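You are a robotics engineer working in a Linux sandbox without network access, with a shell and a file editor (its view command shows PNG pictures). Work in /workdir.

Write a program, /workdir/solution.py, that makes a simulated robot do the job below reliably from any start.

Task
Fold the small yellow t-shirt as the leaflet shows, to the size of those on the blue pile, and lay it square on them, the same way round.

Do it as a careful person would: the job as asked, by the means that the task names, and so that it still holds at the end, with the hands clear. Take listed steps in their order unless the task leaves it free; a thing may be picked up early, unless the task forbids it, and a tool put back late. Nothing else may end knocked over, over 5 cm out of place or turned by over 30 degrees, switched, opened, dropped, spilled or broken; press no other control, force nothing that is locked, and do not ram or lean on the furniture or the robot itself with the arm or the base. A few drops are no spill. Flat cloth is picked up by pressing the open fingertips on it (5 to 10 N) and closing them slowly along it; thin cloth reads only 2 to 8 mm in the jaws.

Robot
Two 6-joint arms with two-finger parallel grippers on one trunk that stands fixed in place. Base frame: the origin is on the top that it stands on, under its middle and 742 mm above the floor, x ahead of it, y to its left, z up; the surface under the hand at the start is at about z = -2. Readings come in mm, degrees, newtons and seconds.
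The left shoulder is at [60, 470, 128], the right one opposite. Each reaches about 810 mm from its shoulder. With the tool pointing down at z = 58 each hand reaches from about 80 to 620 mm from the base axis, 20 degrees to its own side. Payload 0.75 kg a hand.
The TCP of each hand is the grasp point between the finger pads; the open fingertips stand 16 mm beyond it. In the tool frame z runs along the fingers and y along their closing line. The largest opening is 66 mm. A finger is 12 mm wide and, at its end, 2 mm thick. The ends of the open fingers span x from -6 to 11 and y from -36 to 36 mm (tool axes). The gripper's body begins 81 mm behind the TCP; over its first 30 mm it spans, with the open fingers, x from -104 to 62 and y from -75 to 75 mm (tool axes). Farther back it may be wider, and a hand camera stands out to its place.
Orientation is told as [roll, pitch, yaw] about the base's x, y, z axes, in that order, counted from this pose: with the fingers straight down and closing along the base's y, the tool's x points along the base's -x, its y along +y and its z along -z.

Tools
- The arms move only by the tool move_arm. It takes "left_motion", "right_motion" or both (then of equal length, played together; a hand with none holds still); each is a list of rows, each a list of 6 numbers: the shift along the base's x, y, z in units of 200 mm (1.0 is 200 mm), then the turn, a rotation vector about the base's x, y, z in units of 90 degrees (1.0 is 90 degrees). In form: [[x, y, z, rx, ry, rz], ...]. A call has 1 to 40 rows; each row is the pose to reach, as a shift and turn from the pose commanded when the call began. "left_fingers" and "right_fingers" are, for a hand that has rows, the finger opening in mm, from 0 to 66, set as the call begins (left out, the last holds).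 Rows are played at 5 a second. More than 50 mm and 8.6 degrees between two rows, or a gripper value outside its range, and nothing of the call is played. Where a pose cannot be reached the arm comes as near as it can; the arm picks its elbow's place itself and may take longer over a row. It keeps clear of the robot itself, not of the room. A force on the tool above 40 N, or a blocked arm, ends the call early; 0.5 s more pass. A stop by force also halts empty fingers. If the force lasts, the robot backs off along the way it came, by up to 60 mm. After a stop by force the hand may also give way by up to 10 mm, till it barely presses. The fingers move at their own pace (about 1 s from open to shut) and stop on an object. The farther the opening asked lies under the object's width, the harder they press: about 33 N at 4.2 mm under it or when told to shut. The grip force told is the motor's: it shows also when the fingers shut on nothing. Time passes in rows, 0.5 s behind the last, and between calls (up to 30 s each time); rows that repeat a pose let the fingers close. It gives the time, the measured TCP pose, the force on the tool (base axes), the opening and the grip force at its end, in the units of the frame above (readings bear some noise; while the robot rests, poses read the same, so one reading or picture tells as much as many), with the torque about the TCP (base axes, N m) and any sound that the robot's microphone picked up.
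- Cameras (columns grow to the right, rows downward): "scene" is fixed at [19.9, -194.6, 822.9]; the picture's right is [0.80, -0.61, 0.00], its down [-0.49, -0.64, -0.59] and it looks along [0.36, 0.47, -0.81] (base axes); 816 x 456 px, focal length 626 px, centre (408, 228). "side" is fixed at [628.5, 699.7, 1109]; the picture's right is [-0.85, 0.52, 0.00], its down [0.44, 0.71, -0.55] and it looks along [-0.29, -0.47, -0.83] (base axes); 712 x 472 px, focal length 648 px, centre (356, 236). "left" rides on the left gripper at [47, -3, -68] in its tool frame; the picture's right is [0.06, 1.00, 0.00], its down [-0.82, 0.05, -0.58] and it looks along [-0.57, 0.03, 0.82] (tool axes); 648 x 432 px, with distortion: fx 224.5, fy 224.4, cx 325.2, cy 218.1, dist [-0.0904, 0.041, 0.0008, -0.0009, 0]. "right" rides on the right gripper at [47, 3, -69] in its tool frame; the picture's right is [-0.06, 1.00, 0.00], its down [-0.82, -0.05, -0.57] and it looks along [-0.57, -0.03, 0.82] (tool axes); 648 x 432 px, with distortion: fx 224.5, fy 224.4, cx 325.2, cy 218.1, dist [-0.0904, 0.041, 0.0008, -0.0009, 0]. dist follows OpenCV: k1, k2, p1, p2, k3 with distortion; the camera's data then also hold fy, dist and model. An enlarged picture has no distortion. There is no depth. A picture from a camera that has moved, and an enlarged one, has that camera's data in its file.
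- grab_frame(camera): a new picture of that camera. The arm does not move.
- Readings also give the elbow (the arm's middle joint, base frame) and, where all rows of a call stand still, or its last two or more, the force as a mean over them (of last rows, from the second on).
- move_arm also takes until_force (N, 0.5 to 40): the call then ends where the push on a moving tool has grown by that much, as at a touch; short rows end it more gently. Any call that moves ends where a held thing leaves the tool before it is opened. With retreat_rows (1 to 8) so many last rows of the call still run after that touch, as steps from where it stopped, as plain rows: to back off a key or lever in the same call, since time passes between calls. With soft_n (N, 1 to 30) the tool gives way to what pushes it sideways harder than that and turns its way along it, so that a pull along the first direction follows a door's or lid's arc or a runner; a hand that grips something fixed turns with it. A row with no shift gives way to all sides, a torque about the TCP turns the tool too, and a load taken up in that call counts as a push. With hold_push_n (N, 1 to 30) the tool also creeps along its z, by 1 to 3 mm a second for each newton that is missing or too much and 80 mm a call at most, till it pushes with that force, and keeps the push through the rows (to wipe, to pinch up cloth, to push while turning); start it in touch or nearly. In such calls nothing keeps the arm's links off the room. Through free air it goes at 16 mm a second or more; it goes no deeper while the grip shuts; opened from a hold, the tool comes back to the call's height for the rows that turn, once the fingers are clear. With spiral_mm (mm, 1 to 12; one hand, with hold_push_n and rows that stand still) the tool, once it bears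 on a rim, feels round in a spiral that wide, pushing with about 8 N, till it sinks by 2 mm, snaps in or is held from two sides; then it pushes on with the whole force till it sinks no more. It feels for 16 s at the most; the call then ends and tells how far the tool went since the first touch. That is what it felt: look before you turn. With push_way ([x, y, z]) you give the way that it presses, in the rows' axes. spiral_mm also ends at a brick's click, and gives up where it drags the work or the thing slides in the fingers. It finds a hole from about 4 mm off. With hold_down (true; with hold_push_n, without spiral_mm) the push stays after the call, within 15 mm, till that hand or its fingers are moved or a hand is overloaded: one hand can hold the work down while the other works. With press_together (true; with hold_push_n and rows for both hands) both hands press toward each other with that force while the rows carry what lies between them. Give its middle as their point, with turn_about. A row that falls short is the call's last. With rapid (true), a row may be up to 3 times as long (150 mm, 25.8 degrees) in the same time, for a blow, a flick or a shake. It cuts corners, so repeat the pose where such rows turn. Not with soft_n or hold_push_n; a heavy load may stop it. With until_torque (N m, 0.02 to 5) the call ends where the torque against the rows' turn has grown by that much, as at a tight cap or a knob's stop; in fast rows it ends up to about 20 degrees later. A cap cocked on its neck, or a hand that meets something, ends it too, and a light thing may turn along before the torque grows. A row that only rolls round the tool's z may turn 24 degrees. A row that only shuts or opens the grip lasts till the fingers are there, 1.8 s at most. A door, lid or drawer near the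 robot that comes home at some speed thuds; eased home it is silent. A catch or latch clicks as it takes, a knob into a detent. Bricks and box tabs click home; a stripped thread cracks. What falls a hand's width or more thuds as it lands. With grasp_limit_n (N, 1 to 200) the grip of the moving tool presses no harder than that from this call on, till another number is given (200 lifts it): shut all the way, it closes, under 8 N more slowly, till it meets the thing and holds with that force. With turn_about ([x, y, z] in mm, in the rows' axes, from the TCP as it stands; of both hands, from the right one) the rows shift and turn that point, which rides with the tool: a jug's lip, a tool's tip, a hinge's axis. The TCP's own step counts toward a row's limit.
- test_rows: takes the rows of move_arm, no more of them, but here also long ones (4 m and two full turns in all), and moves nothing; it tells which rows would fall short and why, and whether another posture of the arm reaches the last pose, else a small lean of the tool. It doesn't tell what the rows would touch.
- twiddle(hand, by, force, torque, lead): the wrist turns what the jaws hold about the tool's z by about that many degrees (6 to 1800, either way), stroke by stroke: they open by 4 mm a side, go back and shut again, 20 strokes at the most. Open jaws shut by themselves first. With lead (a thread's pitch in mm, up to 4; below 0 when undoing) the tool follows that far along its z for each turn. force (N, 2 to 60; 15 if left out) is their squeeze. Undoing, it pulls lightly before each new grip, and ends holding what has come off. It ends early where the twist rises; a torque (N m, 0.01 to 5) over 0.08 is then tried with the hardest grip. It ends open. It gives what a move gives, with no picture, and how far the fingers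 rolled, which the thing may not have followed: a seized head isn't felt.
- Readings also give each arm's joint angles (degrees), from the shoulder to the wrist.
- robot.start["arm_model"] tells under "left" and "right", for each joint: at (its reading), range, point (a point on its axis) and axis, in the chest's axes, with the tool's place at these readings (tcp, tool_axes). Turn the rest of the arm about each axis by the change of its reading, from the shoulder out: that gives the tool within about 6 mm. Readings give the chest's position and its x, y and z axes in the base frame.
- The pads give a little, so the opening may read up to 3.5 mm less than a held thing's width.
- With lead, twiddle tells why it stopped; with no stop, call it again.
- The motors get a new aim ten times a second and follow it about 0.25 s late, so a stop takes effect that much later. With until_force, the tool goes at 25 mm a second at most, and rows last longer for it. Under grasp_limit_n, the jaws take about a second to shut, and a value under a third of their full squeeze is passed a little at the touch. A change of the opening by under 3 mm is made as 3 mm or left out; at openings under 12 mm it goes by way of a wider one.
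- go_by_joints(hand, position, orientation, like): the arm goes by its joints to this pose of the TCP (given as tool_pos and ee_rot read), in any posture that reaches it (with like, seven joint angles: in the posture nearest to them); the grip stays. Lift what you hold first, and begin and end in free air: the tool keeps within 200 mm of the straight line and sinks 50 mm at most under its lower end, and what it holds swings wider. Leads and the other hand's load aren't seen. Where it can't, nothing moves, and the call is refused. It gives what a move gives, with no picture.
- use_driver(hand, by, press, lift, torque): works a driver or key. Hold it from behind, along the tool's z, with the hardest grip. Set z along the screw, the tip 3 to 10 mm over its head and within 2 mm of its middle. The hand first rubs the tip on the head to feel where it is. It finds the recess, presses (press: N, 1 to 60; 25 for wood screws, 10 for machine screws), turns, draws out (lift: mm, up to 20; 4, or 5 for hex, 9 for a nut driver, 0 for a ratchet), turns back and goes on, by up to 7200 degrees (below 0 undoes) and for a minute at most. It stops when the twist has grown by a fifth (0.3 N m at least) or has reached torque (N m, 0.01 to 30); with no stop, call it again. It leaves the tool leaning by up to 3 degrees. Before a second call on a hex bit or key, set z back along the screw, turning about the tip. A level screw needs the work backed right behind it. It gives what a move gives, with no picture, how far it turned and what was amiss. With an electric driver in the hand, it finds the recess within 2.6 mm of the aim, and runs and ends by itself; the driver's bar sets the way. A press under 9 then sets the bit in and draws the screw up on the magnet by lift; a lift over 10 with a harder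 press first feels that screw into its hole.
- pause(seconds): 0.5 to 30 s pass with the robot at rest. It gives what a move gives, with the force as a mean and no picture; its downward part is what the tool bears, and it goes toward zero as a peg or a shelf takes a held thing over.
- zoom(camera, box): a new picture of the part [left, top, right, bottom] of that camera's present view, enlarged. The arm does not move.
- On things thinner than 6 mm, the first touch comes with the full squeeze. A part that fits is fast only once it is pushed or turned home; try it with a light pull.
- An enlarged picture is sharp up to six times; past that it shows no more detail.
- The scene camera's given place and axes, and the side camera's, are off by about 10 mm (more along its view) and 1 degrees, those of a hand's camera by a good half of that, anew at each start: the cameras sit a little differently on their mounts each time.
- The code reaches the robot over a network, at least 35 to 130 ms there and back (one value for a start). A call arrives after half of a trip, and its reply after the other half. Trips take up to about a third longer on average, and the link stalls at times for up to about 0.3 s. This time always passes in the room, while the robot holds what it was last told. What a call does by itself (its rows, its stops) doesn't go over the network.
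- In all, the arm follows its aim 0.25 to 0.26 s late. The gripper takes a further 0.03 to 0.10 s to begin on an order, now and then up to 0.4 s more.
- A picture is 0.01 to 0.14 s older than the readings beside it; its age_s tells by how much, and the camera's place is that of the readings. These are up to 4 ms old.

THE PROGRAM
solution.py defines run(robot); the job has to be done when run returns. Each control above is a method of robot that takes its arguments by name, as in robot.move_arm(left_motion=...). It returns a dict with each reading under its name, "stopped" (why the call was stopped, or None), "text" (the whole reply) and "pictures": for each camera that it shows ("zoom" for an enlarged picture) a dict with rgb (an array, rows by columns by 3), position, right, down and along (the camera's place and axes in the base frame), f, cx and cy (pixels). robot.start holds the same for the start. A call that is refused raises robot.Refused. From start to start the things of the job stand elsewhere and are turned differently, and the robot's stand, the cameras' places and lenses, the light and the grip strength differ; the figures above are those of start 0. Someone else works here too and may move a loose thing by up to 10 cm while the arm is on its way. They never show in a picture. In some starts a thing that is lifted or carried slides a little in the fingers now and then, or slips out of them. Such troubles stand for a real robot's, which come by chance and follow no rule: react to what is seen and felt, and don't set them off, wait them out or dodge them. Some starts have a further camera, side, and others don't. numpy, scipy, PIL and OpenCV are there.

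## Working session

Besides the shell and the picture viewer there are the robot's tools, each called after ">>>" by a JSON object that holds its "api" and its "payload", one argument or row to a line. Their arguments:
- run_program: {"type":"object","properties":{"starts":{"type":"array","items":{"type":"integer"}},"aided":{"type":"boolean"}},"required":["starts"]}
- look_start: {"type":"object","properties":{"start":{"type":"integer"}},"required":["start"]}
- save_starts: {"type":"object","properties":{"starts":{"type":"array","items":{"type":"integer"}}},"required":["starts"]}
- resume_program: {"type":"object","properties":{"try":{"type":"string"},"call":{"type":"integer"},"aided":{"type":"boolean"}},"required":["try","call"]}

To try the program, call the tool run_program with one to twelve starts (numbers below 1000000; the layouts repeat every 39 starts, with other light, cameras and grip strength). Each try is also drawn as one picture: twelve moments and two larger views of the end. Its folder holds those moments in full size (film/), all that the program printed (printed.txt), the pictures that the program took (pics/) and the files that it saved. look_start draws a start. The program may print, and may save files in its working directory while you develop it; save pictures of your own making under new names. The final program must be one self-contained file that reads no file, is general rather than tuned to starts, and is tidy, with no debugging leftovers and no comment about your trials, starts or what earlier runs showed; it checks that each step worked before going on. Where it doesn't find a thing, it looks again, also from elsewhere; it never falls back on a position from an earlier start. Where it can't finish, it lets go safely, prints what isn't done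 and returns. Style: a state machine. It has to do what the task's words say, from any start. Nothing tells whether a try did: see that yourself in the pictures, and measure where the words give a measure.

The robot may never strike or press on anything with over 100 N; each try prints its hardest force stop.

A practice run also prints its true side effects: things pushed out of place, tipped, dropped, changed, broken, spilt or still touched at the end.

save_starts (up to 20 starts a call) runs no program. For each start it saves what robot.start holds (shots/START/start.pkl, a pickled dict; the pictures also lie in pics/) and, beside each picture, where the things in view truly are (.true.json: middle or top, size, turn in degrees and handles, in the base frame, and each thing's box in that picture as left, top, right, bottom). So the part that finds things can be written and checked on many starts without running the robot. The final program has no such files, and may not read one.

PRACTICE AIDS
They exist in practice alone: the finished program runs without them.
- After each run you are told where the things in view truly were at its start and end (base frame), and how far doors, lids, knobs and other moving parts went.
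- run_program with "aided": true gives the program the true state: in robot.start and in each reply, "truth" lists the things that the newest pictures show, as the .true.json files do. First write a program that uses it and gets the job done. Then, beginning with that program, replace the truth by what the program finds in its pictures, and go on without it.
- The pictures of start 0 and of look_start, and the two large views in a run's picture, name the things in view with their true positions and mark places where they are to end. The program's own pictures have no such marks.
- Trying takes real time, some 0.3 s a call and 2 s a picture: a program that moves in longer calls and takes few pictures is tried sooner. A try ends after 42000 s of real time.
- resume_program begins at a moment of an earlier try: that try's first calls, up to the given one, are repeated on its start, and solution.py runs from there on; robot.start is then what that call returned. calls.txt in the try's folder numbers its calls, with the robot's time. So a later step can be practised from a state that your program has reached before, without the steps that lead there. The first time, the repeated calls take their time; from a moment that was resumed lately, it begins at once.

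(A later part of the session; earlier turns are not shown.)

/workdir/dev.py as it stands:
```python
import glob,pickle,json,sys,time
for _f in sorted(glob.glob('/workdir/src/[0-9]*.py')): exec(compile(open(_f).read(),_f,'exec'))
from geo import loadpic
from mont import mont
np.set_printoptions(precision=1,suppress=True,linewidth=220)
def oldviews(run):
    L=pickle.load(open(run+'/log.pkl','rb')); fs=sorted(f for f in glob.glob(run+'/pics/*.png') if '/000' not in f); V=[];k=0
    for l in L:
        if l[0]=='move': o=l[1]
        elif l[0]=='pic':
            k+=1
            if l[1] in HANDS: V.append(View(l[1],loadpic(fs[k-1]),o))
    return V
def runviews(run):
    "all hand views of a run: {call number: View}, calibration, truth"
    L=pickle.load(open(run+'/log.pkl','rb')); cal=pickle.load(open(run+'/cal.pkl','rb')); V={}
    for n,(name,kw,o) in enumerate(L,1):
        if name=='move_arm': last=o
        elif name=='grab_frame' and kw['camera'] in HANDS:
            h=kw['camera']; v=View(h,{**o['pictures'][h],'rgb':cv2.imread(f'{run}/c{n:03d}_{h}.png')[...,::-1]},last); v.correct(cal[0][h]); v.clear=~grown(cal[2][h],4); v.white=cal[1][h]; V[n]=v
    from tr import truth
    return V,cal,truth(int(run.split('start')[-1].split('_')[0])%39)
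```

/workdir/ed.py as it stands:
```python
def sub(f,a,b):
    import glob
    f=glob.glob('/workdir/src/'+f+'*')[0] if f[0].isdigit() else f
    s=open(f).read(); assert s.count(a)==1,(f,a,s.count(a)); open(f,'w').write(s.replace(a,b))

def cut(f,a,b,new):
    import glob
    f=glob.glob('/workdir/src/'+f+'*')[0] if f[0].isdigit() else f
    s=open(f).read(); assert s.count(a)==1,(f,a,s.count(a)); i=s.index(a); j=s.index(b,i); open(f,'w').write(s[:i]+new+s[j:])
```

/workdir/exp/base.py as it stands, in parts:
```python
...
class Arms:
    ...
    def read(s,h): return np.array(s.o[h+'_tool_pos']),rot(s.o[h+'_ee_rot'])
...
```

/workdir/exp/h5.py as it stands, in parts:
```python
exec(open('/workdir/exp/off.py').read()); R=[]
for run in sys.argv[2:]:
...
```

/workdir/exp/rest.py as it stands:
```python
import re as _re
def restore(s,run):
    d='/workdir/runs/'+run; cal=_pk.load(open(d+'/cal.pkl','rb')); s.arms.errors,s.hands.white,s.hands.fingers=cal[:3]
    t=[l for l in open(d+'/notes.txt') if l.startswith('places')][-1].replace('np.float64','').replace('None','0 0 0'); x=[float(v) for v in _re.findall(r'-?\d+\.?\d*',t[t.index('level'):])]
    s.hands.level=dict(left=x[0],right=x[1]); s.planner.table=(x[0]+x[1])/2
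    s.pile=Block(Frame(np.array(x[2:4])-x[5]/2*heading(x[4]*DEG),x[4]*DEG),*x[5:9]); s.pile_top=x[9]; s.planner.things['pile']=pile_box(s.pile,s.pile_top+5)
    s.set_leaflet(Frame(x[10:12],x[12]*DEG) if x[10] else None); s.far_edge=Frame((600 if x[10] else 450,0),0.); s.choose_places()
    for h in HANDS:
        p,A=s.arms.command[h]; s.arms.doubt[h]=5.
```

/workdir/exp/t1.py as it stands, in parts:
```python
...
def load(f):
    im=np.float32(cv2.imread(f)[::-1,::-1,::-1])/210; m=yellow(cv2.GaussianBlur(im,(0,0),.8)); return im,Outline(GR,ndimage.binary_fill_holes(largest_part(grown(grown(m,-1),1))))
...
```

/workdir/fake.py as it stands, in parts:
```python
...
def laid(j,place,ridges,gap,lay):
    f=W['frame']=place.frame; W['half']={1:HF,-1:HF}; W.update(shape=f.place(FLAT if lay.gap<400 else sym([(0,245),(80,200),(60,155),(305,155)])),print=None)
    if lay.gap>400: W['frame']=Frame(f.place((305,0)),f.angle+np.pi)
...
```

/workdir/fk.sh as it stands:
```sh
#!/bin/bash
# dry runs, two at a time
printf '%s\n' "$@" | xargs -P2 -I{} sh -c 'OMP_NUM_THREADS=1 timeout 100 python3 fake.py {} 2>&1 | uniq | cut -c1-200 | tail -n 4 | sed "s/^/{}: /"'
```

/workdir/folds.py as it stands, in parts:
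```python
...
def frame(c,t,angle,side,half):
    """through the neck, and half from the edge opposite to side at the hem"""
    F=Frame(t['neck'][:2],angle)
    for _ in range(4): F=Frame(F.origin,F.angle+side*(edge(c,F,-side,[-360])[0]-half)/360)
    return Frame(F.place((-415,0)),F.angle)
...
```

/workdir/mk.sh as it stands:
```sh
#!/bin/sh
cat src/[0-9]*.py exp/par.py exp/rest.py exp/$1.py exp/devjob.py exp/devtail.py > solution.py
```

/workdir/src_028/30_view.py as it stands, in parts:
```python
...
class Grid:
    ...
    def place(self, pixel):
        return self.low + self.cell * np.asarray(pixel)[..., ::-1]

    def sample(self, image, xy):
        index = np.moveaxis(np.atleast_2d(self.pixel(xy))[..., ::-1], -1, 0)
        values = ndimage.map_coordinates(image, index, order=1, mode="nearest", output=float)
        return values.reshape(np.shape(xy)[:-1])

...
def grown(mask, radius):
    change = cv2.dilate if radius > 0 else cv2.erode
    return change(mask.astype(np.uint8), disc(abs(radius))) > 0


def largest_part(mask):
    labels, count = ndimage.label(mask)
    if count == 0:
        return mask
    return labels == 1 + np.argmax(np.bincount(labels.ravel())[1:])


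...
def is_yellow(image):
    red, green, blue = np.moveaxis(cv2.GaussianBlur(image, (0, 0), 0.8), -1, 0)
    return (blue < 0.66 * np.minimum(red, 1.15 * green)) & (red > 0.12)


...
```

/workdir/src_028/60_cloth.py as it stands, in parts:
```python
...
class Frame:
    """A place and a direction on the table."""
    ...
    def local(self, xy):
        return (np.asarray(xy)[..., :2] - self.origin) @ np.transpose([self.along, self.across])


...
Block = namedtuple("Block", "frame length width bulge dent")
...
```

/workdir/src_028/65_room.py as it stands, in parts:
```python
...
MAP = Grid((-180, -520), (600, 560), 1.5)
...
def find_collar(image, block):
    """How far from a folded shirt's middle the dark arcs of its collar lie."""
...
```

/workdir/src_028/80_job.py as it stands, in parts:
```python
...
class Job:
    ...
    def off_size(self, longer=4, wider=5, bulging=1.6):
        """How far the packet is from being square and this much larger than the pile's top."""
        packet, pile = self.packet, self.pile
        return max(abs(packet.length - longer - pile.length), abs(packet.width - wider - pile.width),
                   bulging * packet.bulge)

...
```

```bash
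cd /workdir && cat > /tmp/e1.py <<'EOF'
from ed import sub, cut
sub('80','+ 368 - slip','+ 378 - slip')
sub('80','((50, 6), (335, 3))','((50, 4), (335, 1))')
sub('65','def convex(mask):','''def rumples(image, block):
    """How strong the shadows are at a folded shirt's collar end, most of all on the chest below the collar."""
    from_end = block.length - block.frame.local(MAP.xy)[..., 0]
    end = grown(ndimage.binary_fill_holes(largest_part(is_yellow(image))), -3) & (from_end < 95)
    shade = np.log(image[..., 0] + 0.02) * end
    fine, coarse = (cv2.GaussianBlur(shade, (0, 0), blur) / (cv2.GaussianBlur(np.float32(end), (0, 0), blur) + 1e-6)
                    for blur in (1.3, 4.5))
    return sum((fine - coarse)[part].std() for part in (end, end & (from_end > 48)))


def convex(mask):''')
EOF
PYTHONPATH=. python3 /tmp/e1.py; cat exp/off.py | head -30
cat > /tmp/q23.py <<'EOF'
exec(open('/workdir/exp/off.py').read())
R=[]
for name,what,im,b,nk,top in pickle.load(open('/tmp/laid.pkl','rb')):
    blk=Block(Frame(b[0],b[1]),*b[2:]); im=np.float32(im)
    f=rumples(im,blk)
    uu,vv=np.meshgrid(np.arange(15,-115,-1.),np.arange(105,-105,-1.),indexing='ij'); P=blk.frame.place(np.stack([uu+blk.length,vv],-1))
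    c=np.stack([MAP.sample(im[...,k],P) for k in (2,1,0)],-1); c=np.uint8(np.clip(c/np.median(c[...,2])*190,0,255)).copy()
    cv2.putText(c,'%d t%d n%d'%(1000*f,top,nk[2]),(2,125),0,.45,(255,0,0)); cv2.putText(c,name+what[0],(2,10),0,.4,(0,0,255))
    R.append((f,c,name,what,nk,top))
R.sort(key=lambda r:-r[0]); ims=[r[1] for r in R[:64]]
cv2.imwrite('v/a.png',np.vstack([np.hstack(ims[i:i+8]) for i in range(0,64,8)]))
print(len(R))
print(' '.join('%d%s'%(1000*r[0],'X' if r[4][2]>26 or r[5]>50 else 'x' if r[5]>45 else '.') for r in R))
EOF
python3 /tmp/q23.py
```

```text
exec(open('/workdir/dev.py').read())
import pickle as _pk,glob,os
note=print
exec(open('/workdir/exp/par.py').read()); exec(open('/workdir/exp/rest.py').read())
class RB:
    start=_pk.load(open('/workdir/shots/0/start.pkl','rb')); Refused=KeyError
def job(run,s):
    j=Par(RB); restore(j,f'{run}_start{s}'); j.dir=f'/workdir/runs/{run}_start{s}'; return j
_V={}
class _J: leaflet=None
def see(j,n):
    t,im=_pk.load(open(f'{j.dir}/o{n:03d}.pkl','rb')); im=np.float32(im)
    if j.dir not in _V: _V.clear(); _V[j.dir]=runviews(j.dir)[0]
    V=_V[j.dir]; vs=[V[k] for k in (n-1,n) if k in V]+[V[k] for k in (n-4,n-3) if n-4 in V and n-3 in V]
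    m=Job.shirt_in(_J,vs,3)[0]; j.sight=Sight(Outline(MAP,m),im,[]); j.truth=t; return j.sight.cloth
def verbose(j):
    P=j.planner; op=P.plan; og=P.gaps; G=[]
    P.gaps=lambda *a:(G.append(og(*a)),G[-1])[1]
    def plan(ways,*a):
        G.clear()
        try: r=op(ways,*a); print('  ok',round(r[1],2),G and G[0].round()); return r
        except NoWay as e: print('  NOWAY',e,G and G[0].round(),{h:w[0].point.round() for h,w in ways.items()}); j.ways=ways; raise
    P.plan=plan
class Done(Exception): pass
def stop(*a,**k): raise Done()
158
319X 314X 266X 262X 249. 249X 241X 237X 227X 226. 224X 223X 213X 208x 207X 200x 199X 198. 194. 188X 188X 186. 185X 185. 185X 182. 180. 174X 170. 169X 168X 164. 163X 160. 155X 153. 145. 143X 142. 141. 140. 140x 140. 140. 139. 139. 139. 137. 136. 135. 135X 132. 131. 129. 128X 124X 124. 123. 122. 122x 121. 120. 120x 120x 120. 119. 119. 118. 118. 118. 117. 117. 116. 116. 116. 116. 116. 116. 115. 114. 113. 112. 112. 112x 111. 110. 110. 110. 110x 109. 109. 109. 108. 107. 107. 107. 107. 107. 106. 106. 105. 105. 105. 105. 104. 104. 103. 102. 102. 100. 100. 99. 99. 99. 97. 97. 97. 96x 95. 95. 94. 94. 94x 93. 93. 92. 91. 91. 91. 90. 90. 89. 89. 88. 88. 87. 87. 86. 85. 84. 84. 84. 81. 80. 80. 78. 77. 77. 77. 76. 75. 75. 75. 75. 75. 73. 72. 71.
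```

View /workdir/v/a.png

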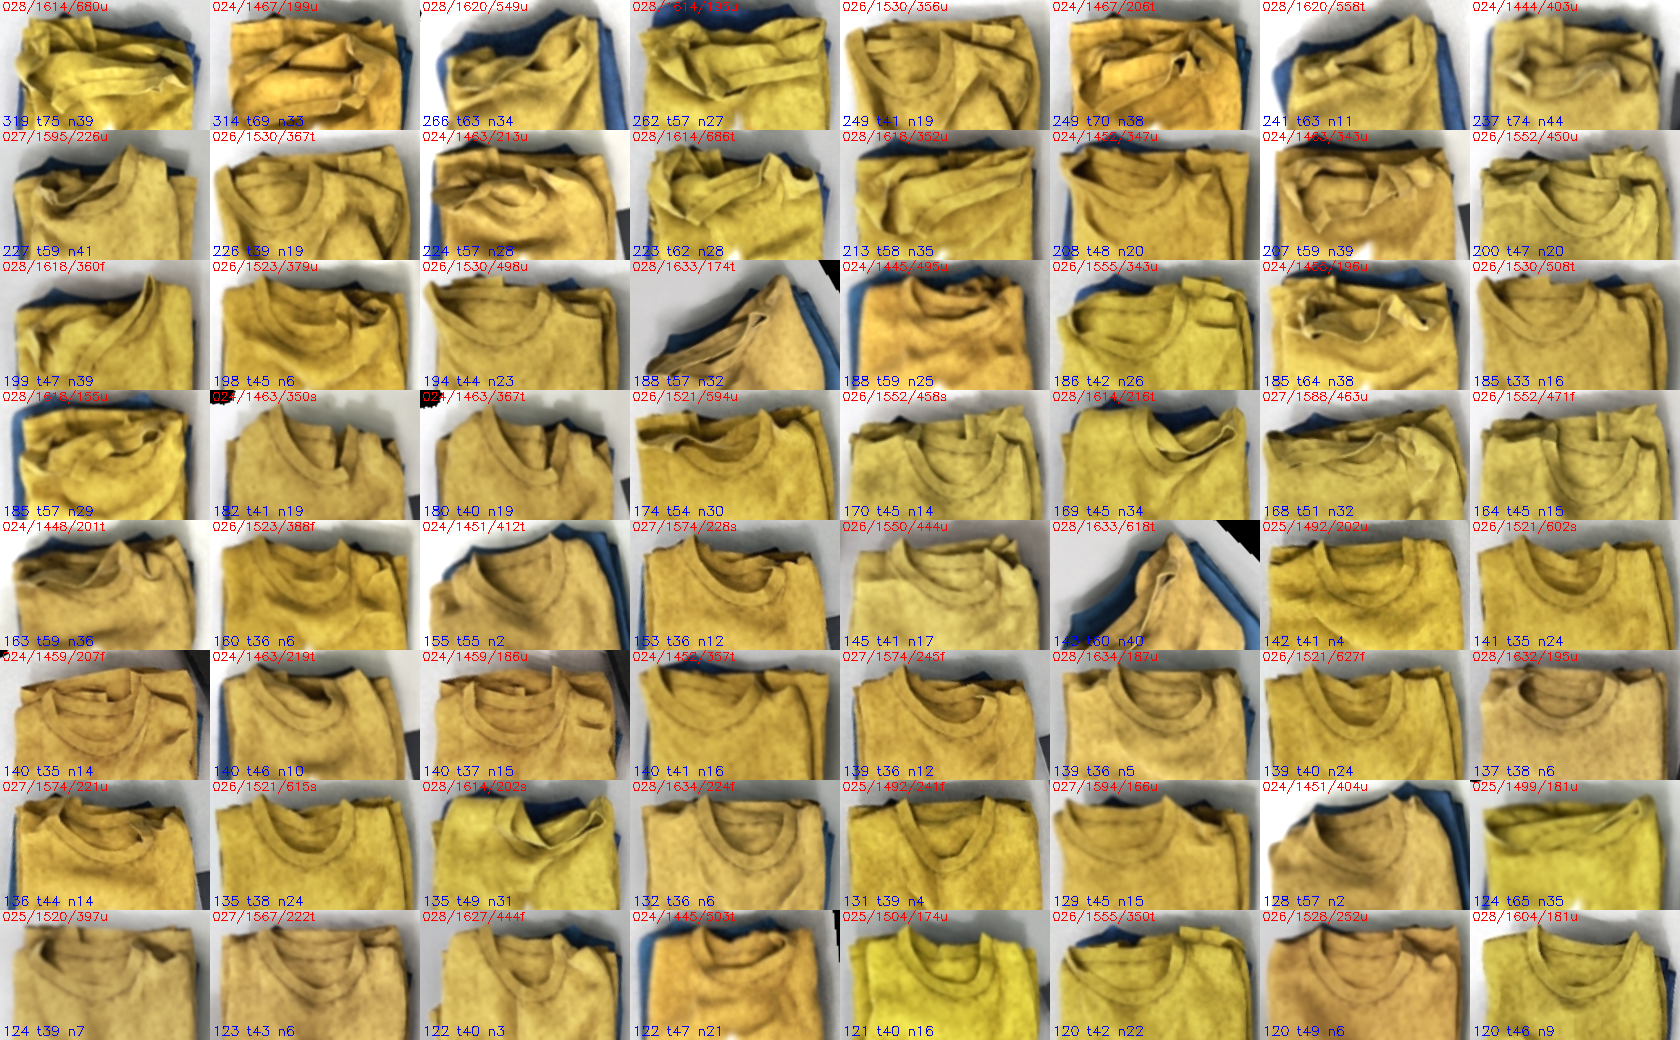

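```bash
cd /workdir && cat > /tmp/e2.py <<'EOF'
from ed import sub, cut
sub('80','''        if self.uncurl not in since:
            return self.uncurl
        if self.off_size() > 25 or abs(find_collar(self.sight.image, packet)) > 20 + self.rounds / 10:
            return self.take_off
''','''        rumpled, collar = rumples(self.sight.image, packet), find_collar(self.sight.image, packet)
        if since.count(self.uncurl) < (2 if rumpled > 0.15 else 1):
            return self.uncurl
        if self.off_size() > 25 or abs(collar) > 20 + self.rounds / 10 or rumpled > 0.155 + self.rounds / 2000:
            return self.take_off
''')
EOF
PYTHONPATH=. python3 /tmp/e2.py; cat exp/e15.py | head -60; cat exp/devjob.py; cat exp/devtail.py; cat st2.sh; cat fin.py
```

```text
class Dev(Par):
    CAP=850
    def assess(s):
        if s.arms.reply['time']>s.CAP: s.look(); return s.finish
        return Par.assess(s)

class DevLog(Dev):
    def show(s,im):
        n=s.robot.n; cv2.imwrite(f'o{n:03d}.png',np.uint8(np.clip(im[::-1,::-1,::-1]*210,0,255))[30:470,40:-60]); keep(f'o{n:03d}',(s.robot.shirt(),np.float16(im)))
    def look(s,*a):
        c=Dev.look(s,*a); s.show(s.sight.image); return c
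    def choose_places(s):
        Dev.choose_places(s); note('places',{k:(v[0].frame.origin,round(v[0].frame.angle/DEG),round(v[0].cost,1)) for k,v in s.places.items()},'level',s.hands.level,'pile',s.pile.frame.place((s.pile.length/2,0)),round(s.pile.frame.angle/DEG),np.array([*s.pile[1:],s.pile_top]),'leaflet',s.leaflet and (s.leaflet.origin,round(s.leaflet.angle/DEG)))
        keep('cal',(s.arms.errors,s.hands.white,s.hands.fingers,None))
    def assess(s):
        n=Dev.assess(s); h,l=find_hem(s.sight.cloth); note('ROUND',s.rounds,'area',int(s.sight.cloth.area),'like',round(l,2),'len',h and h.local(s.sight.cloth.rim).max(0),'print',h and s.hem and s.print_shows(),'->',n.__name__); return n
    def recover(s,state,t):
        note('TROUBLE',state.__name__,t,_tb.format_exc().split('\n')[3:-2:2] if isinstance(t,NoWay) else ''); return Dev.recover(s,state,t)
def run(robot): DevLog(robot).run()

# ======== development only
import pickle as _pk, time as _tm, os as _os, sys as _sys, traceback as _tb
np.set_printoptions(precision=1,suppress=True,linewidth=220)
START=int(_os.getcwd().split('start')[-1].split('_')[0]) if 'start' in _os.getcwd() else 0
_LOG=[]
def note(*a):
    with open('notes.txt','a') as f: print(*a,file=f)
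def keep(name,obj): _pk.dump(obj,open(name+'.pkl','wb'))
class Proxy:
    def __init__(s,r): s.r=r; s.start=r.start; s.Refused=r.Refused; s.t0=_tm.time(); s.truth=r.start.get('truth',[]); s.n=0
    def __getattr__(s,name):
        def call(**kw):
            o=getattr(s.r,name)(**kw); s.n+=1
            pics=o.get('pictures') or {}
            for c,p in pics.items(): cv2.imwrite(f'c{s.n:03d}_{c}.png',np.ascontiguousarray(p['rgb'][...,::-1]),[cv2.IMWRITE_PNG_COMPRESSION,1])
            _LOG.append((name,kw,{**o,'pictures':{c:{k:v for k,v in p.items() if k!='rgb'} for c,p in pics.items()}}))
            if o.get('truth'): s.truth=o['truth']
            if name=='move_arm':
                hs=[h for h in HANDS if h+'_motion' in kw]
                note(f"#{s.n} {o['time']:.1f}s/{_tm.time()-s.t0:.0f} rows {len(kw[hs[0]+'_motion'])}",*[f"{h[0]}:{read_pose(o,h)[0].round().astype(int)} F{np.array(o[h+'_ft_force'])} w{o[h+'_gripper_width']}/{o[h+'_finger_force']:.0f}" for h in hs],(o['stopped'] or '')[:70])
                for l in o['text'].split('\n'):
                    if not any(k in l for k in('left_','right_','chest','time:','joints allow','stopped in')): note('   !!',l)
            elif pics: note(f'#{s.n} pic',*pics)
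            return o
        return call
    def shirt(s):
        for t in s.truth:
            if 'yellow' in t['name']:
                note('  truth own',np.int_(t['own_corners']).tolist(),'neck',t['neck'],'open',t['lies_open'],'top',t['top_z'],{k:v for k,v in t.items() if k not in('own_corners','neck','lies_open','top_z','name','centre','corners','box')}); return t
_run=run
def run(robot):
    p=Proxy(robot)
    try: _run(p)
    except Exception: note(_tb.format_exc()); print(_tb.format_exc()[-90:])
    finally: keep('log',_LOG)
#!/bin/bash
# st2.sh RUN: one compact story per try
for d in runs/$1_*; do echo "== ${d:14} $(( ${d:14} % 39 ))"; grep -E "^(BLOCK|ROUND|TROUBLE)" $d/notes.txt | sed -E 's/\[ *-?[0-9]+ +-?[0-9]+ +-?[0-9]+\] //g' | awk '/^ROUND/{printf "%dk/%s>%s ", $4/1000,$6,$NF; r=1; next} {if(r)print ""; r=0; print "   " substr($0,1,130)} END{if(r)print ""}' | sed 's/spread_by_//g;s/lay_by_//g;s/string_out/rope/g;s/BLOCK //'; done
# fin.py RUN : true measures of the laid shirt against the top blue shirt
import sys,glob,pickle,numpy as np
np.set_printoptions(precision=0,suppress=True,linewidth=200)
for d in sorted(glob.glob(f'runs/{sys.argv[1]}_start*')):
  L=pickle.load(open(d+'/log.pkl','rb')); y=b=None; ns=[]
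  for l in open(d+'/notes.txt'):
    if l[0]=='#': n=int(l.split()[0][1:])
    if l.startswith('BLOCK laid') and l.split()[-1] in('finish','take_off'): ns.append((n,l.split()[-1]))
  for n,what in ns:
    for nm,kw,o in L[:n]:
        for t in o.get('truth') or []:
            if 'yellow' in t['name']: y=t
            if 'blue' in t['name'] and t['centre'][2]>17: b=t
    a=np.radians(b['yaw']+90); R=np.array([[np.cos(a),np.sin(a),0],[-np.sin(a),np.cos(a),0],[0,0,1]]); c=np.r_[b['centre'][:2],b['foot_top_z'][1]]
    f=lambda p:np.int_(np.round((np.array(p)-c)@R.T))
    if abs(f(y['centre'])).max()>60: continue
    C=f(y['corners']); C=C[np.argsort(np.arctan2(C[:,1],C[:,0]))]
    print(d[14:],n,what,'c',f(y['centre']),'corners',*C[:,:2],'hem',*f(y['own_corners'][:2])[:,:2],'neck',f(y['neck']),'top',y['top_z']-c[2])
```

```bash
cd /workdir && cp -r src src_029 && ./mk.sh e15 && ./fk.sh 1 2 4 6; cat src/[0-9]*.py > solution.py && python3 -c "
import ast;ast.parse(open('solution.py').read())" && python3 -m pyflakes solution.py 2>&1 | head; grep -n "open(\|note(\|keep(\|truth" solution.py; cat chain.py | head -40
```

```text
2: Not done: the shirt is not folded neatly
2: 2 2 time 855
1: Not done: the shirt is not folded neatly
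1: 1 1 time 888
4: Not done: the shirt is not folded neatly
4: 4 4 time 893
6: string_out: the fingers feel nothing under them
6: Not done: the shirt is not spread out
6: 6 6 time 862
python3.13: No module named pyflakes
# plans the chain spread..carry in each layout with drawn outlines, no pictures
import sys; _a=sys.argv[1:]; __name__='y'; exec(open('exp/lay.py').read()); import traceback as tb
def note(*a): pass
exec(open('exp/par.py').read()); Rot=Rotation
st=pickle.load(open('shots/0/start.pkl','rb')); sym=lambda T:np.r_[np.array(T),np.array(T)[::-1]*[1,-1]]
HF=np.array([(0,155),(245,155),(243,205),(318,252),(375,155),(425,50)]); H2=HALF_STRIP
class R:
    class Refused(Exception): pass
    start=st
    def __init__(s): s.o=dict(st,pictures={}); s.lim=0
    def move_arm(s,**kw):
        o=s.o=dict(s.o); o['stopped']=None
        for h in HANDS:
            if h+'_motion' in kw:
                p0=np.array(o[h+'_tool_pos']); r0=Rot.from_euler('xyz',o[h+'_ee_rot'],degrees=True)
                for r in np.array(kw[h+'_motion'])[-1:]:
                    o[h+'_tool_pos']=list(p0+200*r[:3]); o[h+'_ee_rot']=list((Rot.from_rotvec(r[3:]*np.pi/2)*r0).as_euler('xyz',degrees=True))
                P=read_pose(o,h)[0]; o[h+'_ft_force']=[0,0,12*(P[2]<s.job.ground(h,P))]
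                if h+'_fingers' in kw: o[h+'_gripper_width']=max(3,kw[h+'_fingers'])
        return o
Arms.pressed=lambda *a:None
class C(Par):
    def look(s,*a): s.sight=Sight(Outline(MAP,MAP.fill(s.f.place(s.shape))),None,None); return s.sight.cloth
    def snap(s): s.tools.append([s.arms.pose(h)[1] for h in HANDS])
    def pinch(s,p,o):
        r=Job.pinch(s,p,o); s.out+=' '+','.join('%s%d'%(h[0],wrap(2*(s.hands.ridge(h)-s.f.angle))/2/DEG) for h in p); return r
    def look_at_pile(s): pass
    def make_way(s,*a):
        r=Job.make_way(s,*a)
        if r: s.f=Frame(s.hem.origin+rng.normal(0,5,2),s.hem.angle+rng.normal(0,.03)); s.out+=' >(%d %d %d)'%(*s.f.origin,s.f.angle/DEG)
        return r
    def fold_over(s,p,c,f):
        Job.fold_over(s,p,c,f)
        if f is HEM_FOLD: s.shape=sym([(195,87),(408,87),(425,50)])
        else: s.half[-np.sign(c@s.f.across)]=H2; s.shape=np.r_[s.half[1],s.half[-1][::-1]*[1,-1]]
def make(n):
    pile,leaf,l2,P,room=setup(n,500); r=R(); j=r.job=C(r); j.planner.things=P.things; j.pile,j.pile_top,j.leaflet=pile,35,l2; j.hands.level=dict.fromkeys(HANDS,0.); j.out=''; j.tools=[]
    j.far_edge=Frame((600 if leaf else 455,0),0); j.choose_places(); old=j.hands.plan_anew
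    j.arms.play({h:[parked(h)] for h in HANDS}); return j
def one(n):
```

>>> {"api": "run_program", "payload": {
  "starts": [1636,1637,1638,1639,1640,1641,1642,1643,1644,1645,1646,1647]
}}

```text
start 1636: the program ran to its end; ended at 1414 s after 892 calls; force stops 0; side effects: none; picture: runs/029_start1636/film.png
truly, at the start (base frame, mm): small yellow t-shirt middle [172.0, -42.0, 18.0], its own corners (two of the hem, then the upper outer ends) [[227.0, -35.0, -1.0], [166.0, -46.0, -3.0], [159.0, 27.0, -3.0], [179.0, -165.0, -3.0]], the middle of its top edge [117.0, -62.0, -2.0], 22% lying open; folded blue t-shirt middle [272.0, 250.0, 27.0], turned 78.0 degrees; folded blue t-shirt middle [276.0, 261.0, 6.0], turned 75.0 degrees
truly, at the end (base frame, mm): small yellow t-shirt middle [290.0, 257.0, 51.0], its own corners (two of the hem, then the upper outer ends) [[199.0, 259.0, 46.0], [212.0, 309.0, 50.0], [300.0, 263.0, 65.0], [293.0, 280.0, 53.0]], the middle of its top edge [188.0, 288.0, 44.0], 25% lying open; folded blue t-shirt middle [274.0, 254.0, 27.0], turned 75.0 degrees; folded blue t-shirt middle [279.0, 263.0, 6.0], turned 73.0 degrees
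The shirt lies folded on the pile.

start 1637: the program ran to its end; ended at 321 s after 205 calls; force stops 0; side effects: none; picture: runs/029_start1637/film.png
truly, at the start (base frame, mm): small yellow t-shirt middle [178.0, 122.0, 18.0], its own corners (two of the hem, then the upper outer ends) [[134.0, 88.0, -1.0], [181.0, 128.0, -3.0], [224.0, 68.0, -3.0], [110.0, 224.0, -3.0]], the middle of its top edge [215.0, 166.0, -2.0], 22% lying open; leaflet middle [507.0, 116.0, 128.0], turned -98.0 degrees; folded blue t-shirt middle [190.0, -200.0, 27.0], turned -63.0 degrees; folded blue t-shirt middle [193.0, -211.0, 6.0], turned -65.0 degrees
truly, at the end (base frame, mm): small yellow t-shirt middle [185.0, -203.0, 51.0], its own corners (two of the hem, then the upper outer ends) [[244.0, -105.0, 48.0], [265.0, -161.0, 47.0], [222.0, -197.0, 51.0], [172.0, -142.0, 47.0]], the middle of its top edge [270.0, -157.0, 47.0], 26% lying open; folded blue t-shirt middle [190.0, -201.0, 27.0], turned -63.0 degrees; folded blue t-shirt middle [193.0, -211.0, 6.0], turned -65.0 degrees; leaflet middle [512.0, 111.0, 128.0], turned -97.0 degrees
The shirt lies folded on the pile.

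start 1638: the program ran to its end; ended at 355 s after 254 calls; force stops 0; side effects: none; picture: runs/029_start1638/film.png
truly, at the start (base frame, mm): small yellow t-shirt middle [314.0, 142.0, 20.0], its own corners (two of the hem, then the upper outer ends) [[269.0, 108.0, 1.0], [317.0, 148.0, 0.0], [359.0, 88.0, -1.0], [247.0, 245.0, -1.0]], the middle of its top edge [351.0, 186.0, 0.0], 22% lying open; folded blue t-shirt middle [251.0, -131.0, 29.0], turned -92.0 degrees; folded blue t-shirt middle [249.0, -141.0, 8.0], turned -95.0 degrees; leaflet middle [580.0, 76.0, 131.0], turned -99.0 degrees
truly, at the end (base frame, mm): small yellow t-shirt middle [242.0, -133.0, 51.0], its own corners (two of the hem, then the upper outer ends) [[327.0, -89.0, 54.0], [346.0, -181.0, 57.0], [272.0, -102.0, 57.0], [275.0, -33.0, 49.0]], the middle of its top edge [343.0, -158.0, 52.0], 27% lying open; folded blue t-shirt middle [251.0, -131.0, 29.0], turned -92.0 degrees; folded blue t-shirt middle [249.0, -141.0, 8.0], turned -95.0 degrees
The shirt lies folded on the pile.

start 1639: the program ran to its end; ended at 531 s after 377 calls; force stops 0; side effects: none; picture: runs/029_start1639/film.png
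truly, at the start (base frame, mm): small yellow t-shirt middle [271.0, 56.0, 17.0], its own corners (two of the hem, then the upper outer ends) [[223.0, 28.0, -2.0], [275.0, 63.0, -4.0], [311.0, -2.0, -4.0], [215.0, 166.0, -4.0]], the middle of its top edge [313.0, 96.0, -3.0], 22% lying open; leaflet middle [564.0, -31.0, 127.0], turned -97.0 degrees; folded blue t-shirt middle [107.0, -246.0, 26.0], turned -86.0 degrees; folded blue t-shirt middle [106.0, -257.0, 5.0], turned -89.0 degrees
truly, at the end (base frame, mm): small yellow t-shirt middle [101.0, -250.0, 49.0], its own corners (two of the hem, then the upper outer ends) [[206.0, -207.0, 46.0], [195.0, -276.0, 49.0], [147.0, -234.0, 59.0], [119.0, -201.0, 47.0]], the middle of its top edge [191.0, -231.0, 42.0], 25% lying open; folded blue t-shirt middle [107.0, -246.0, 26.0], turned -86.0 degrees; folded blue t-shirt middle [106.0, -257.0, 5.0], turned -89.0 degrees
The shirt lies folded on the pile.

start 1640: the program ran to its end; ended at 1229 s after 826 calls; force stops 0; side effects: none; picture: runs/029_start1640/film.png
truly, at the start (base frame, mm): small yellow t-shirt middle [124.0, -120.0, 18.0], its own corners (two of the hem, then the upper outer ends) [[180.0, -112.0, -1.0], [119.0, -124.0, -2.0], [110.0, -51.0, -3.0], [135.0, -243.0, -2.0]], the middle of its top edge [71.0, -141.0, -2.0], 22% lying open; folded blue t-shirt middle [212.0, 210.0, 27.0], turned 82.0 degrees; folded blue t-shirt middle [215.0, 220.0, 6.0], turned 80.0 degrees
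truly, at the end (base frame, mm): small yellow t-shirt middle [226.0, 211.0, 51.0], its own corners (two of the hem, then the upper outer ends) [[128.0, 190.0, 54.0], [139.0, 256.0, 53.0], [195.0, 200.0, 46.0], [216.0, 254.0, 48.0]], the middle of its top edge [131.0, 224.0, 49.0], 25% lying open; folded blue t-shirt middle [213.0, 210.0, 27.0], turned 82.0 degrees; folded blue t-shirt middle [214.0, 219.0, 6.0], turned 80.0 degrees
The shirt lies folded on the pile.

start 1641: the program ran to its end; ended at 346 s after 260 calls; force stops 0; side effects: none; picture: runs/029_start1641/film.png
truly, at the start (base frame, mm): small yellow t-shirt middle [255.0, 102.0, 18.0], its own corners (two of the hem, then the upper outer ends) [[204.0, 79.0, -1.0], [259.0, 108.0, -2.0], [288.0, 40.0, -3.0], [211.0, 217.0, -3.0]], the middle of its top edge [301.0, 137.0, -2.0], 22% lying open; folded blue t-shirt middle [317.0, -132.0, 27.0], turned -76.0 degrees; folded blue t-shirt middle [319.0, -136.0, 6.0], turned -79.0 degrees; leaflet middle [554.0, 215.0, 129.0], turned -97.0 degrees
truly, at the end (base frame, mm): small yellow t-shirt middle [306.0, -135.0, 51.0], its own corners (two of the hem, then the upper outer ends) [[400.0, -90.0, 52.0], [393.0, -186.0, 50.0], [291.0, -124.0, 55.0], [298.0, -56.0, 60.0]], the middle of its top edge [402.0, -117.0, 43.0], 26% lying open; leaflet middle [555.0, 219.0, 129.0], turned -97.0 degrees; folded blue t-shirt middle [318.0, -133.0, 27.0], turned -77.0 degrees; folded blue t-shirt middle [320.0, -136.0, 6.0], turned -79.0 degrees
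The shirt lies folded on the pile.

start 1642: the program ran to its end; ended at 342 s after 224 calls; force stops 0; side effects: none; picture: runs/029_start1642/film.png
truly, at the start (base frame, mm): small yellow t-shirt middle [246.0, 32.0, 15.0], its own corners (two of the hem, then the upper outer ends) [[191.0, 19.0, -4.0], [251.0, 37.0, -5.0], [265.0, -36.0, -6.0], [226.0, 153.0, -5.0]], the middle of its top edge [298.0, 57.0, -5.0], 22% lying open; leaflet middle [492.0, 9.0, 126.0], turned -102.0 degrees; folded blue t-shirt middle [123.0, -211.0, 24.0], turned -83.0 degrees
truly, at the end (base frame, mm): small yellow t-shirt middle [111.0, -205.0, 47.0], its own corners (two of the hem, then the upper outer ends) [[204.0, -154.0, 52.0], [208.0, -233.0, 43.0], [145.0, -232.0, 49.0], [114.0, -145.0, 46.0]], the middle of its top edge [204.0, -182.0, 41.0], 27% lying open; folded blue t-shirt middle [123.0, -211.0, 24.0], turned -83.0 degrees; folded blue t-shirt middle [125.0, -213.0, 3.0], turned -85.0 degrees
The shirt lies folded on the pile.

start 1643: the program ran to its end; ended at 1577 s after 929 calls; force stops 0; side effects: none; picture: runs/029_start1643/film.png
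truly, at the start (base frame, mm): small yellow t-shirt middle [162.0, 88.0, 19.0], its own corners (two of the hem, then the upper outer ends) [[106.0, 91.0, 0.0], [168.0, 91.0, -1.0], [162.0, 18.0, -2.0], [176.0, 210.0, -1.0]], the middle of its top edge [219.0, 98.0, -1.0], 22% lying open; leaflet middle [495.0, 136.0, 130.0], turned -103.0 degrees; folded blue t-shirt middle [-6.0, -202.0, 28.0], turned -102.0 degrees; folded blue t-shirt middle [-10.0, -217.0, 7.0], turned -105.0 degrees
truly, at the end (base frame, mm): small yellow t-shirt middle [-8.0, -207.0, 52.0], its own corners (two of the hem, then the upper outer ends) [[95.0, -175.0, 48.0], [66.0, -273.0, 54.0], [38.0, -255.0, 49.0], [27.0, -157.0, 48.0]], the middle of its top edge [97.0, -232.0, 44.0], 26% lying open; leaflet middle [507.0, 142.0, 130.0], turned -104.0 degrees; folded blue t-shirt middle [-2.0, -208.0, 28.0], turned -104.0 degrees
uncurl: stopped in row 3 (right hand): the arm was blocked (arm near the robot's body); 
The shirt lies folded on the pile.

start 1644: the program ran to its end; ended at 288 s after 192 calls; force stops 0; side effects: none; picture: runs/029_start1644/film.png
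truly, at the start (base frame, mm): small yellow t-shirt middle [264.0, 90.0, 21.0], its own corners (two of the hem, then the upper outer ends) [[218.0, 59.0, 3.0], [267.0, 97.0, 1.0], [307.0, 35.0, 1.0], [201.0, 196.0, 1.0]], the middle of its top edge [303.0, 133.0, 1.0], 22% lying open; folded blue t-shirt middle [263.0, -234.0, 31.0], turned -97.0 degrees; folded blue t-shirt middle [261.0, -248.0, 10.0], turned -100.0 degrees; leaflet middle [611.0, 93.0, 132.0], turned -101.0 degrees
truly, at the end (base frame, mm): small yellow t-shirt middle [261.0, -229.0, 55.0], its own corners (two of the hem, then the upper outer ends) [[355.0, -221.0, 59.0], [349.0, -272.0, 53.0], [287.0, -239.0, 46.0], [307.0, -172.0, 50.0]], the middle of its top edge [363.0, -266.0, 57.0], 25% lying open; folded blue t-shirt middle [264.0, -234.0, 31.0], turned -97.0 degrees; folded blue t-shirt middle [261.0, -248.0, 10.0], turned -100.0 degrees
The shirt lies folded on the pile.

start 1645: the program ran to its end; ended at 323 s after 222 calls; force stops 0; side effects: none; picture: runs/029_start1645/film.png
truly, at the start (base frame, mm): small yellow t-shirt middle [195.0, 42.0, 14.0], its own corners (two of the hem, then the upper outer ends) [[152.0, 7.0, -5.0], [197.0, 49.0, -6.0], [242.0, -10.0, -6.0], [124.0, 143.0, -6.0]], the middle of its top edge [230.0, 88.0, -6.0], 22% lying open; leaflet middle [447.0, 73.0, 125.0], turned -103.0 degrees; folded blue t-shirt middle [89.0, -189.0, 24.0], turned -77.0 degrees; folded blue t-shirt middle [92.0, -193.0, 3.0], turned -79.0 degrees
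truly, at the end (base frame, mm): small yellow t-shirt middle [77.0, -191.0, 46.0], its own corners (two of the hem, then the upper outer ends) [[168.0, -117.0, 46.0], [190.0, -190.0, 52.0], [75.0, -187.0, 45.0], [66.0, -86.0, 19.0]], the middle of its top edge [176.0, -183.0, 40.0], 27% lying open; folded blue t-shirt middle [89.0, -189.0, 24.0], turned -77.0 degrees; folded blue t-shirt middle [91.0, -193.0, 3.0], turned -79.0 degrees; leaflet middle [450.0, 68.0, 125.0], turned -102.0 degrees
The shirt lies folded on the pile.

start 1646: the program ran to its end; ended at 2137 s after 1346 calls; force stops 0; side effects: none; picture: runs/029_start1646/film.png
truly, at the start (base frame, mm): small yellow t-shirt middle [208.0, 214.0, 18.0], its own corners (two of the hem, then the upper outer ends) [[154.0, 201.0, 0.0], [213.0, 219.0, -2.0], [228.0, 147.0, -2.0], [188.0, 335.0, -2.0]], the middle of its top edge [260.0, 239.0, -2.0], 22% lying open; folded blue t-shirt middle [280.0, -120.0, 28.0], turned -74.0 degrees; folded blue t-shirt middle [283.0, -122.0, 7.0], turned -77.0 degrees; leaflet middle [617.0, 196.0, 129.0], turned -97.0 degrees
truly, at the end (base frame, mm): small yellow t-shirt middle [264.0, -121.0, 52.0], its own corners (two of the hem, then the upper outer ends) [[344.0, -7.0, 58.0], [360.0, -121.0, 47.0], [255.0, -103.0, 46.0], [289.0, -60.0, 53.0]], the middle of its top edge [348.0, -88.0, 44.0], 27% lying open; folded blue t-shirt middle [282.0, -120.0, 28.0], turned -74.0 degrees; folded blue t-shirt middle [283.0, -122.0, 7.0], turned -77.0 degrees; leaflet middle [617.0, 196.0, 129.0], turned -97.0 degrees
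lay_by_hem: stopped in row 16 (right hand): the held thing left the tool; the commanded pose
spread_by_sleeves: the right hand holds nothing
Not done: the shirt is not folded neatly

start 1647: the program ran to its end; ended at 1970 s after 1375 calls; force stops 0; side effects: none; picture: runs/029_start1647/film.png
truly, at the start (base frame, mm): small yellow t-shirt middle [87.0, -149.0, 13.0], its own corners (two of the hem, then the upper outer ends) [[140.0, -133.0, -5.0], [82.0, -154.0, -7.0], [63.0, -83.0, -7.0], [115.0, -269.0, -7.0]], the middle of its top edge [37.0, -178.0, -7.0], 22% lying open; folded blue t-shirt middle [193.0, 184.0, 23.0], turned 114.0 degrees; folded blue t-shirt middle [191.0, 193.0, 2.0], turned 111.0 degrees
truly, at the end (base frame, mm): small yellow t-shirt middle [201.0, 202.0, 46.0], its own corners (two of the hem, then the upper outer ends) [[143.0, 77.0, 35.0], [85.0, 183.0, 40.0], [147.0, 227.0, 49.0], [184.0, 186.0, 38.0]], the middle of its top edge [100.0, 163.0, 39.0], 28% lying open; folded blue t-shirt middle [194.0, 187.0, 23.0], turned 114.0 degrees; folded blue t-shirt middle [192.0, 194.0, 2.0], turned 111.0 degrees
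fold_hem: the fingers feel nothing under them
The shirt lies folded on the pile.
```

```bash
cd /workdir && cp solution.py final_029.py && ls runs/029_start1636 runs/029_start1636/film && ls runs/029_start1636/pics | tail -5 && head -c 1500 runs/029_start1636/calls.txt; cat runs/029_start1636/pics/$(ls runs/029_start1636/pics | grep json | tail -1)
```

```text
runs/029_start1636:
calls.txt
film
film.png
pics
printed.txt
solution.py

runs/029_start1636/film:
00_0s.png
01_54s.png
02_90s.png
03_146s.png
04_231s.png
05_324s.png
06_518s.png
07_672s.png
08_827s.png
09_1020s.png
10_1192s.png
11_1414s.png
928_left.png
941_left.json
941_left.png
954_left.json
954_left.png
1 1.5 s move_arm
2 1.7 s grab_frame
3 1.8 s grab_frame
4 3.2 s move_arm
5 3.4 s grab_frame
6 3.5 s grab_frame
7 5.8 s move_arm
8 6.0 s grab_frame
9 6.1 s grab_frame
10 7.5 s move_arm
11 7.7 s grab_frame
12 7.8 s grab_frame
13 9.6 s move_arm
14 9.7 s grab_frame
15 9.8 s grab_frame
16 11.9 s move_arm
17 12.0 s grab_frame
18 12.1 s grab_frame
19 13.6 s move_arm
20 13.7 s grab_frame
21 13.8 s grab_frame
22 15.0 s move_arm
23 15.1 s grab_frame
24 15.2 s grab_frame
25 22.9 s move_arm
26 23.0 s grab_frame
27 25.6 s move_arm
28 27.0 s move_arm
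29 27.9 s move_arm
30 28.7 s move_arm
31 29.5 s move_arm
32 30.3 s move_arm
33 31.1 s move_arm
34 32.0 s move_arm
35 32.8 s move_arm
36 33.8 s move_arm
37 38.2 s move_arm
38 38.3 s grab_frame
39 38.5 s grab_frame
40 40.1 s move_arm
41 40.3 s grab_frame
42 40.4 s grab_frame
43 42.4 s move_arm
44 42.5 s grab_frame
45 42.6 s grab_frame
46 45.9 s move_arm
47 47.3 s move_arm
48 48.1 s move_arm
49 53.7 s move_arm
50 61.3 s move_arm
51 62.5 s move_arm
52 63.8 s move_arm
53 65.6 s move_arm
54 65.7 s grab_frame
55 65.8 s grab_frame
56 67.4 s move_arm
57 67.5 s grab_frame
58 67.6 s grab_frame
59 71.0 s move_arm
60 72.4 s move_arm
61 73.2 s move_arm
62 74.0 s move_arm
63 74.9 s move_arm
64 75.7 s move_arm
65 78.7 s move_arm
66 82.1 s move_arm
67 84.2 s move_arm
68 87.4 s move_arm
69 88.3 s move_arm
70 89.5 s move_arm
71 90.8 s move_arm
72 92.6 s move_arm
73 92.7 s grab_frame
74 92.8 s grab_frame
75 94.6 s move_arm
76 94.7 s grab_frame
77 94.8 s grab_frame{"position": [295.1, 307.8, 422.0], "right": [0.9808, -0.192, -0.0355], "down": [-0.1435, -0.8321, 0.5357], "along": [-0.1323, -0.5203, -0.8437], "f": 224.5, "cx": 325.2, "cy": 218.1, "fy": 224.4, "dist": [-0.0904, 0.041, 0.0008, -0.0009, 0], "model": "radial", "age_s": 0.071}
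```

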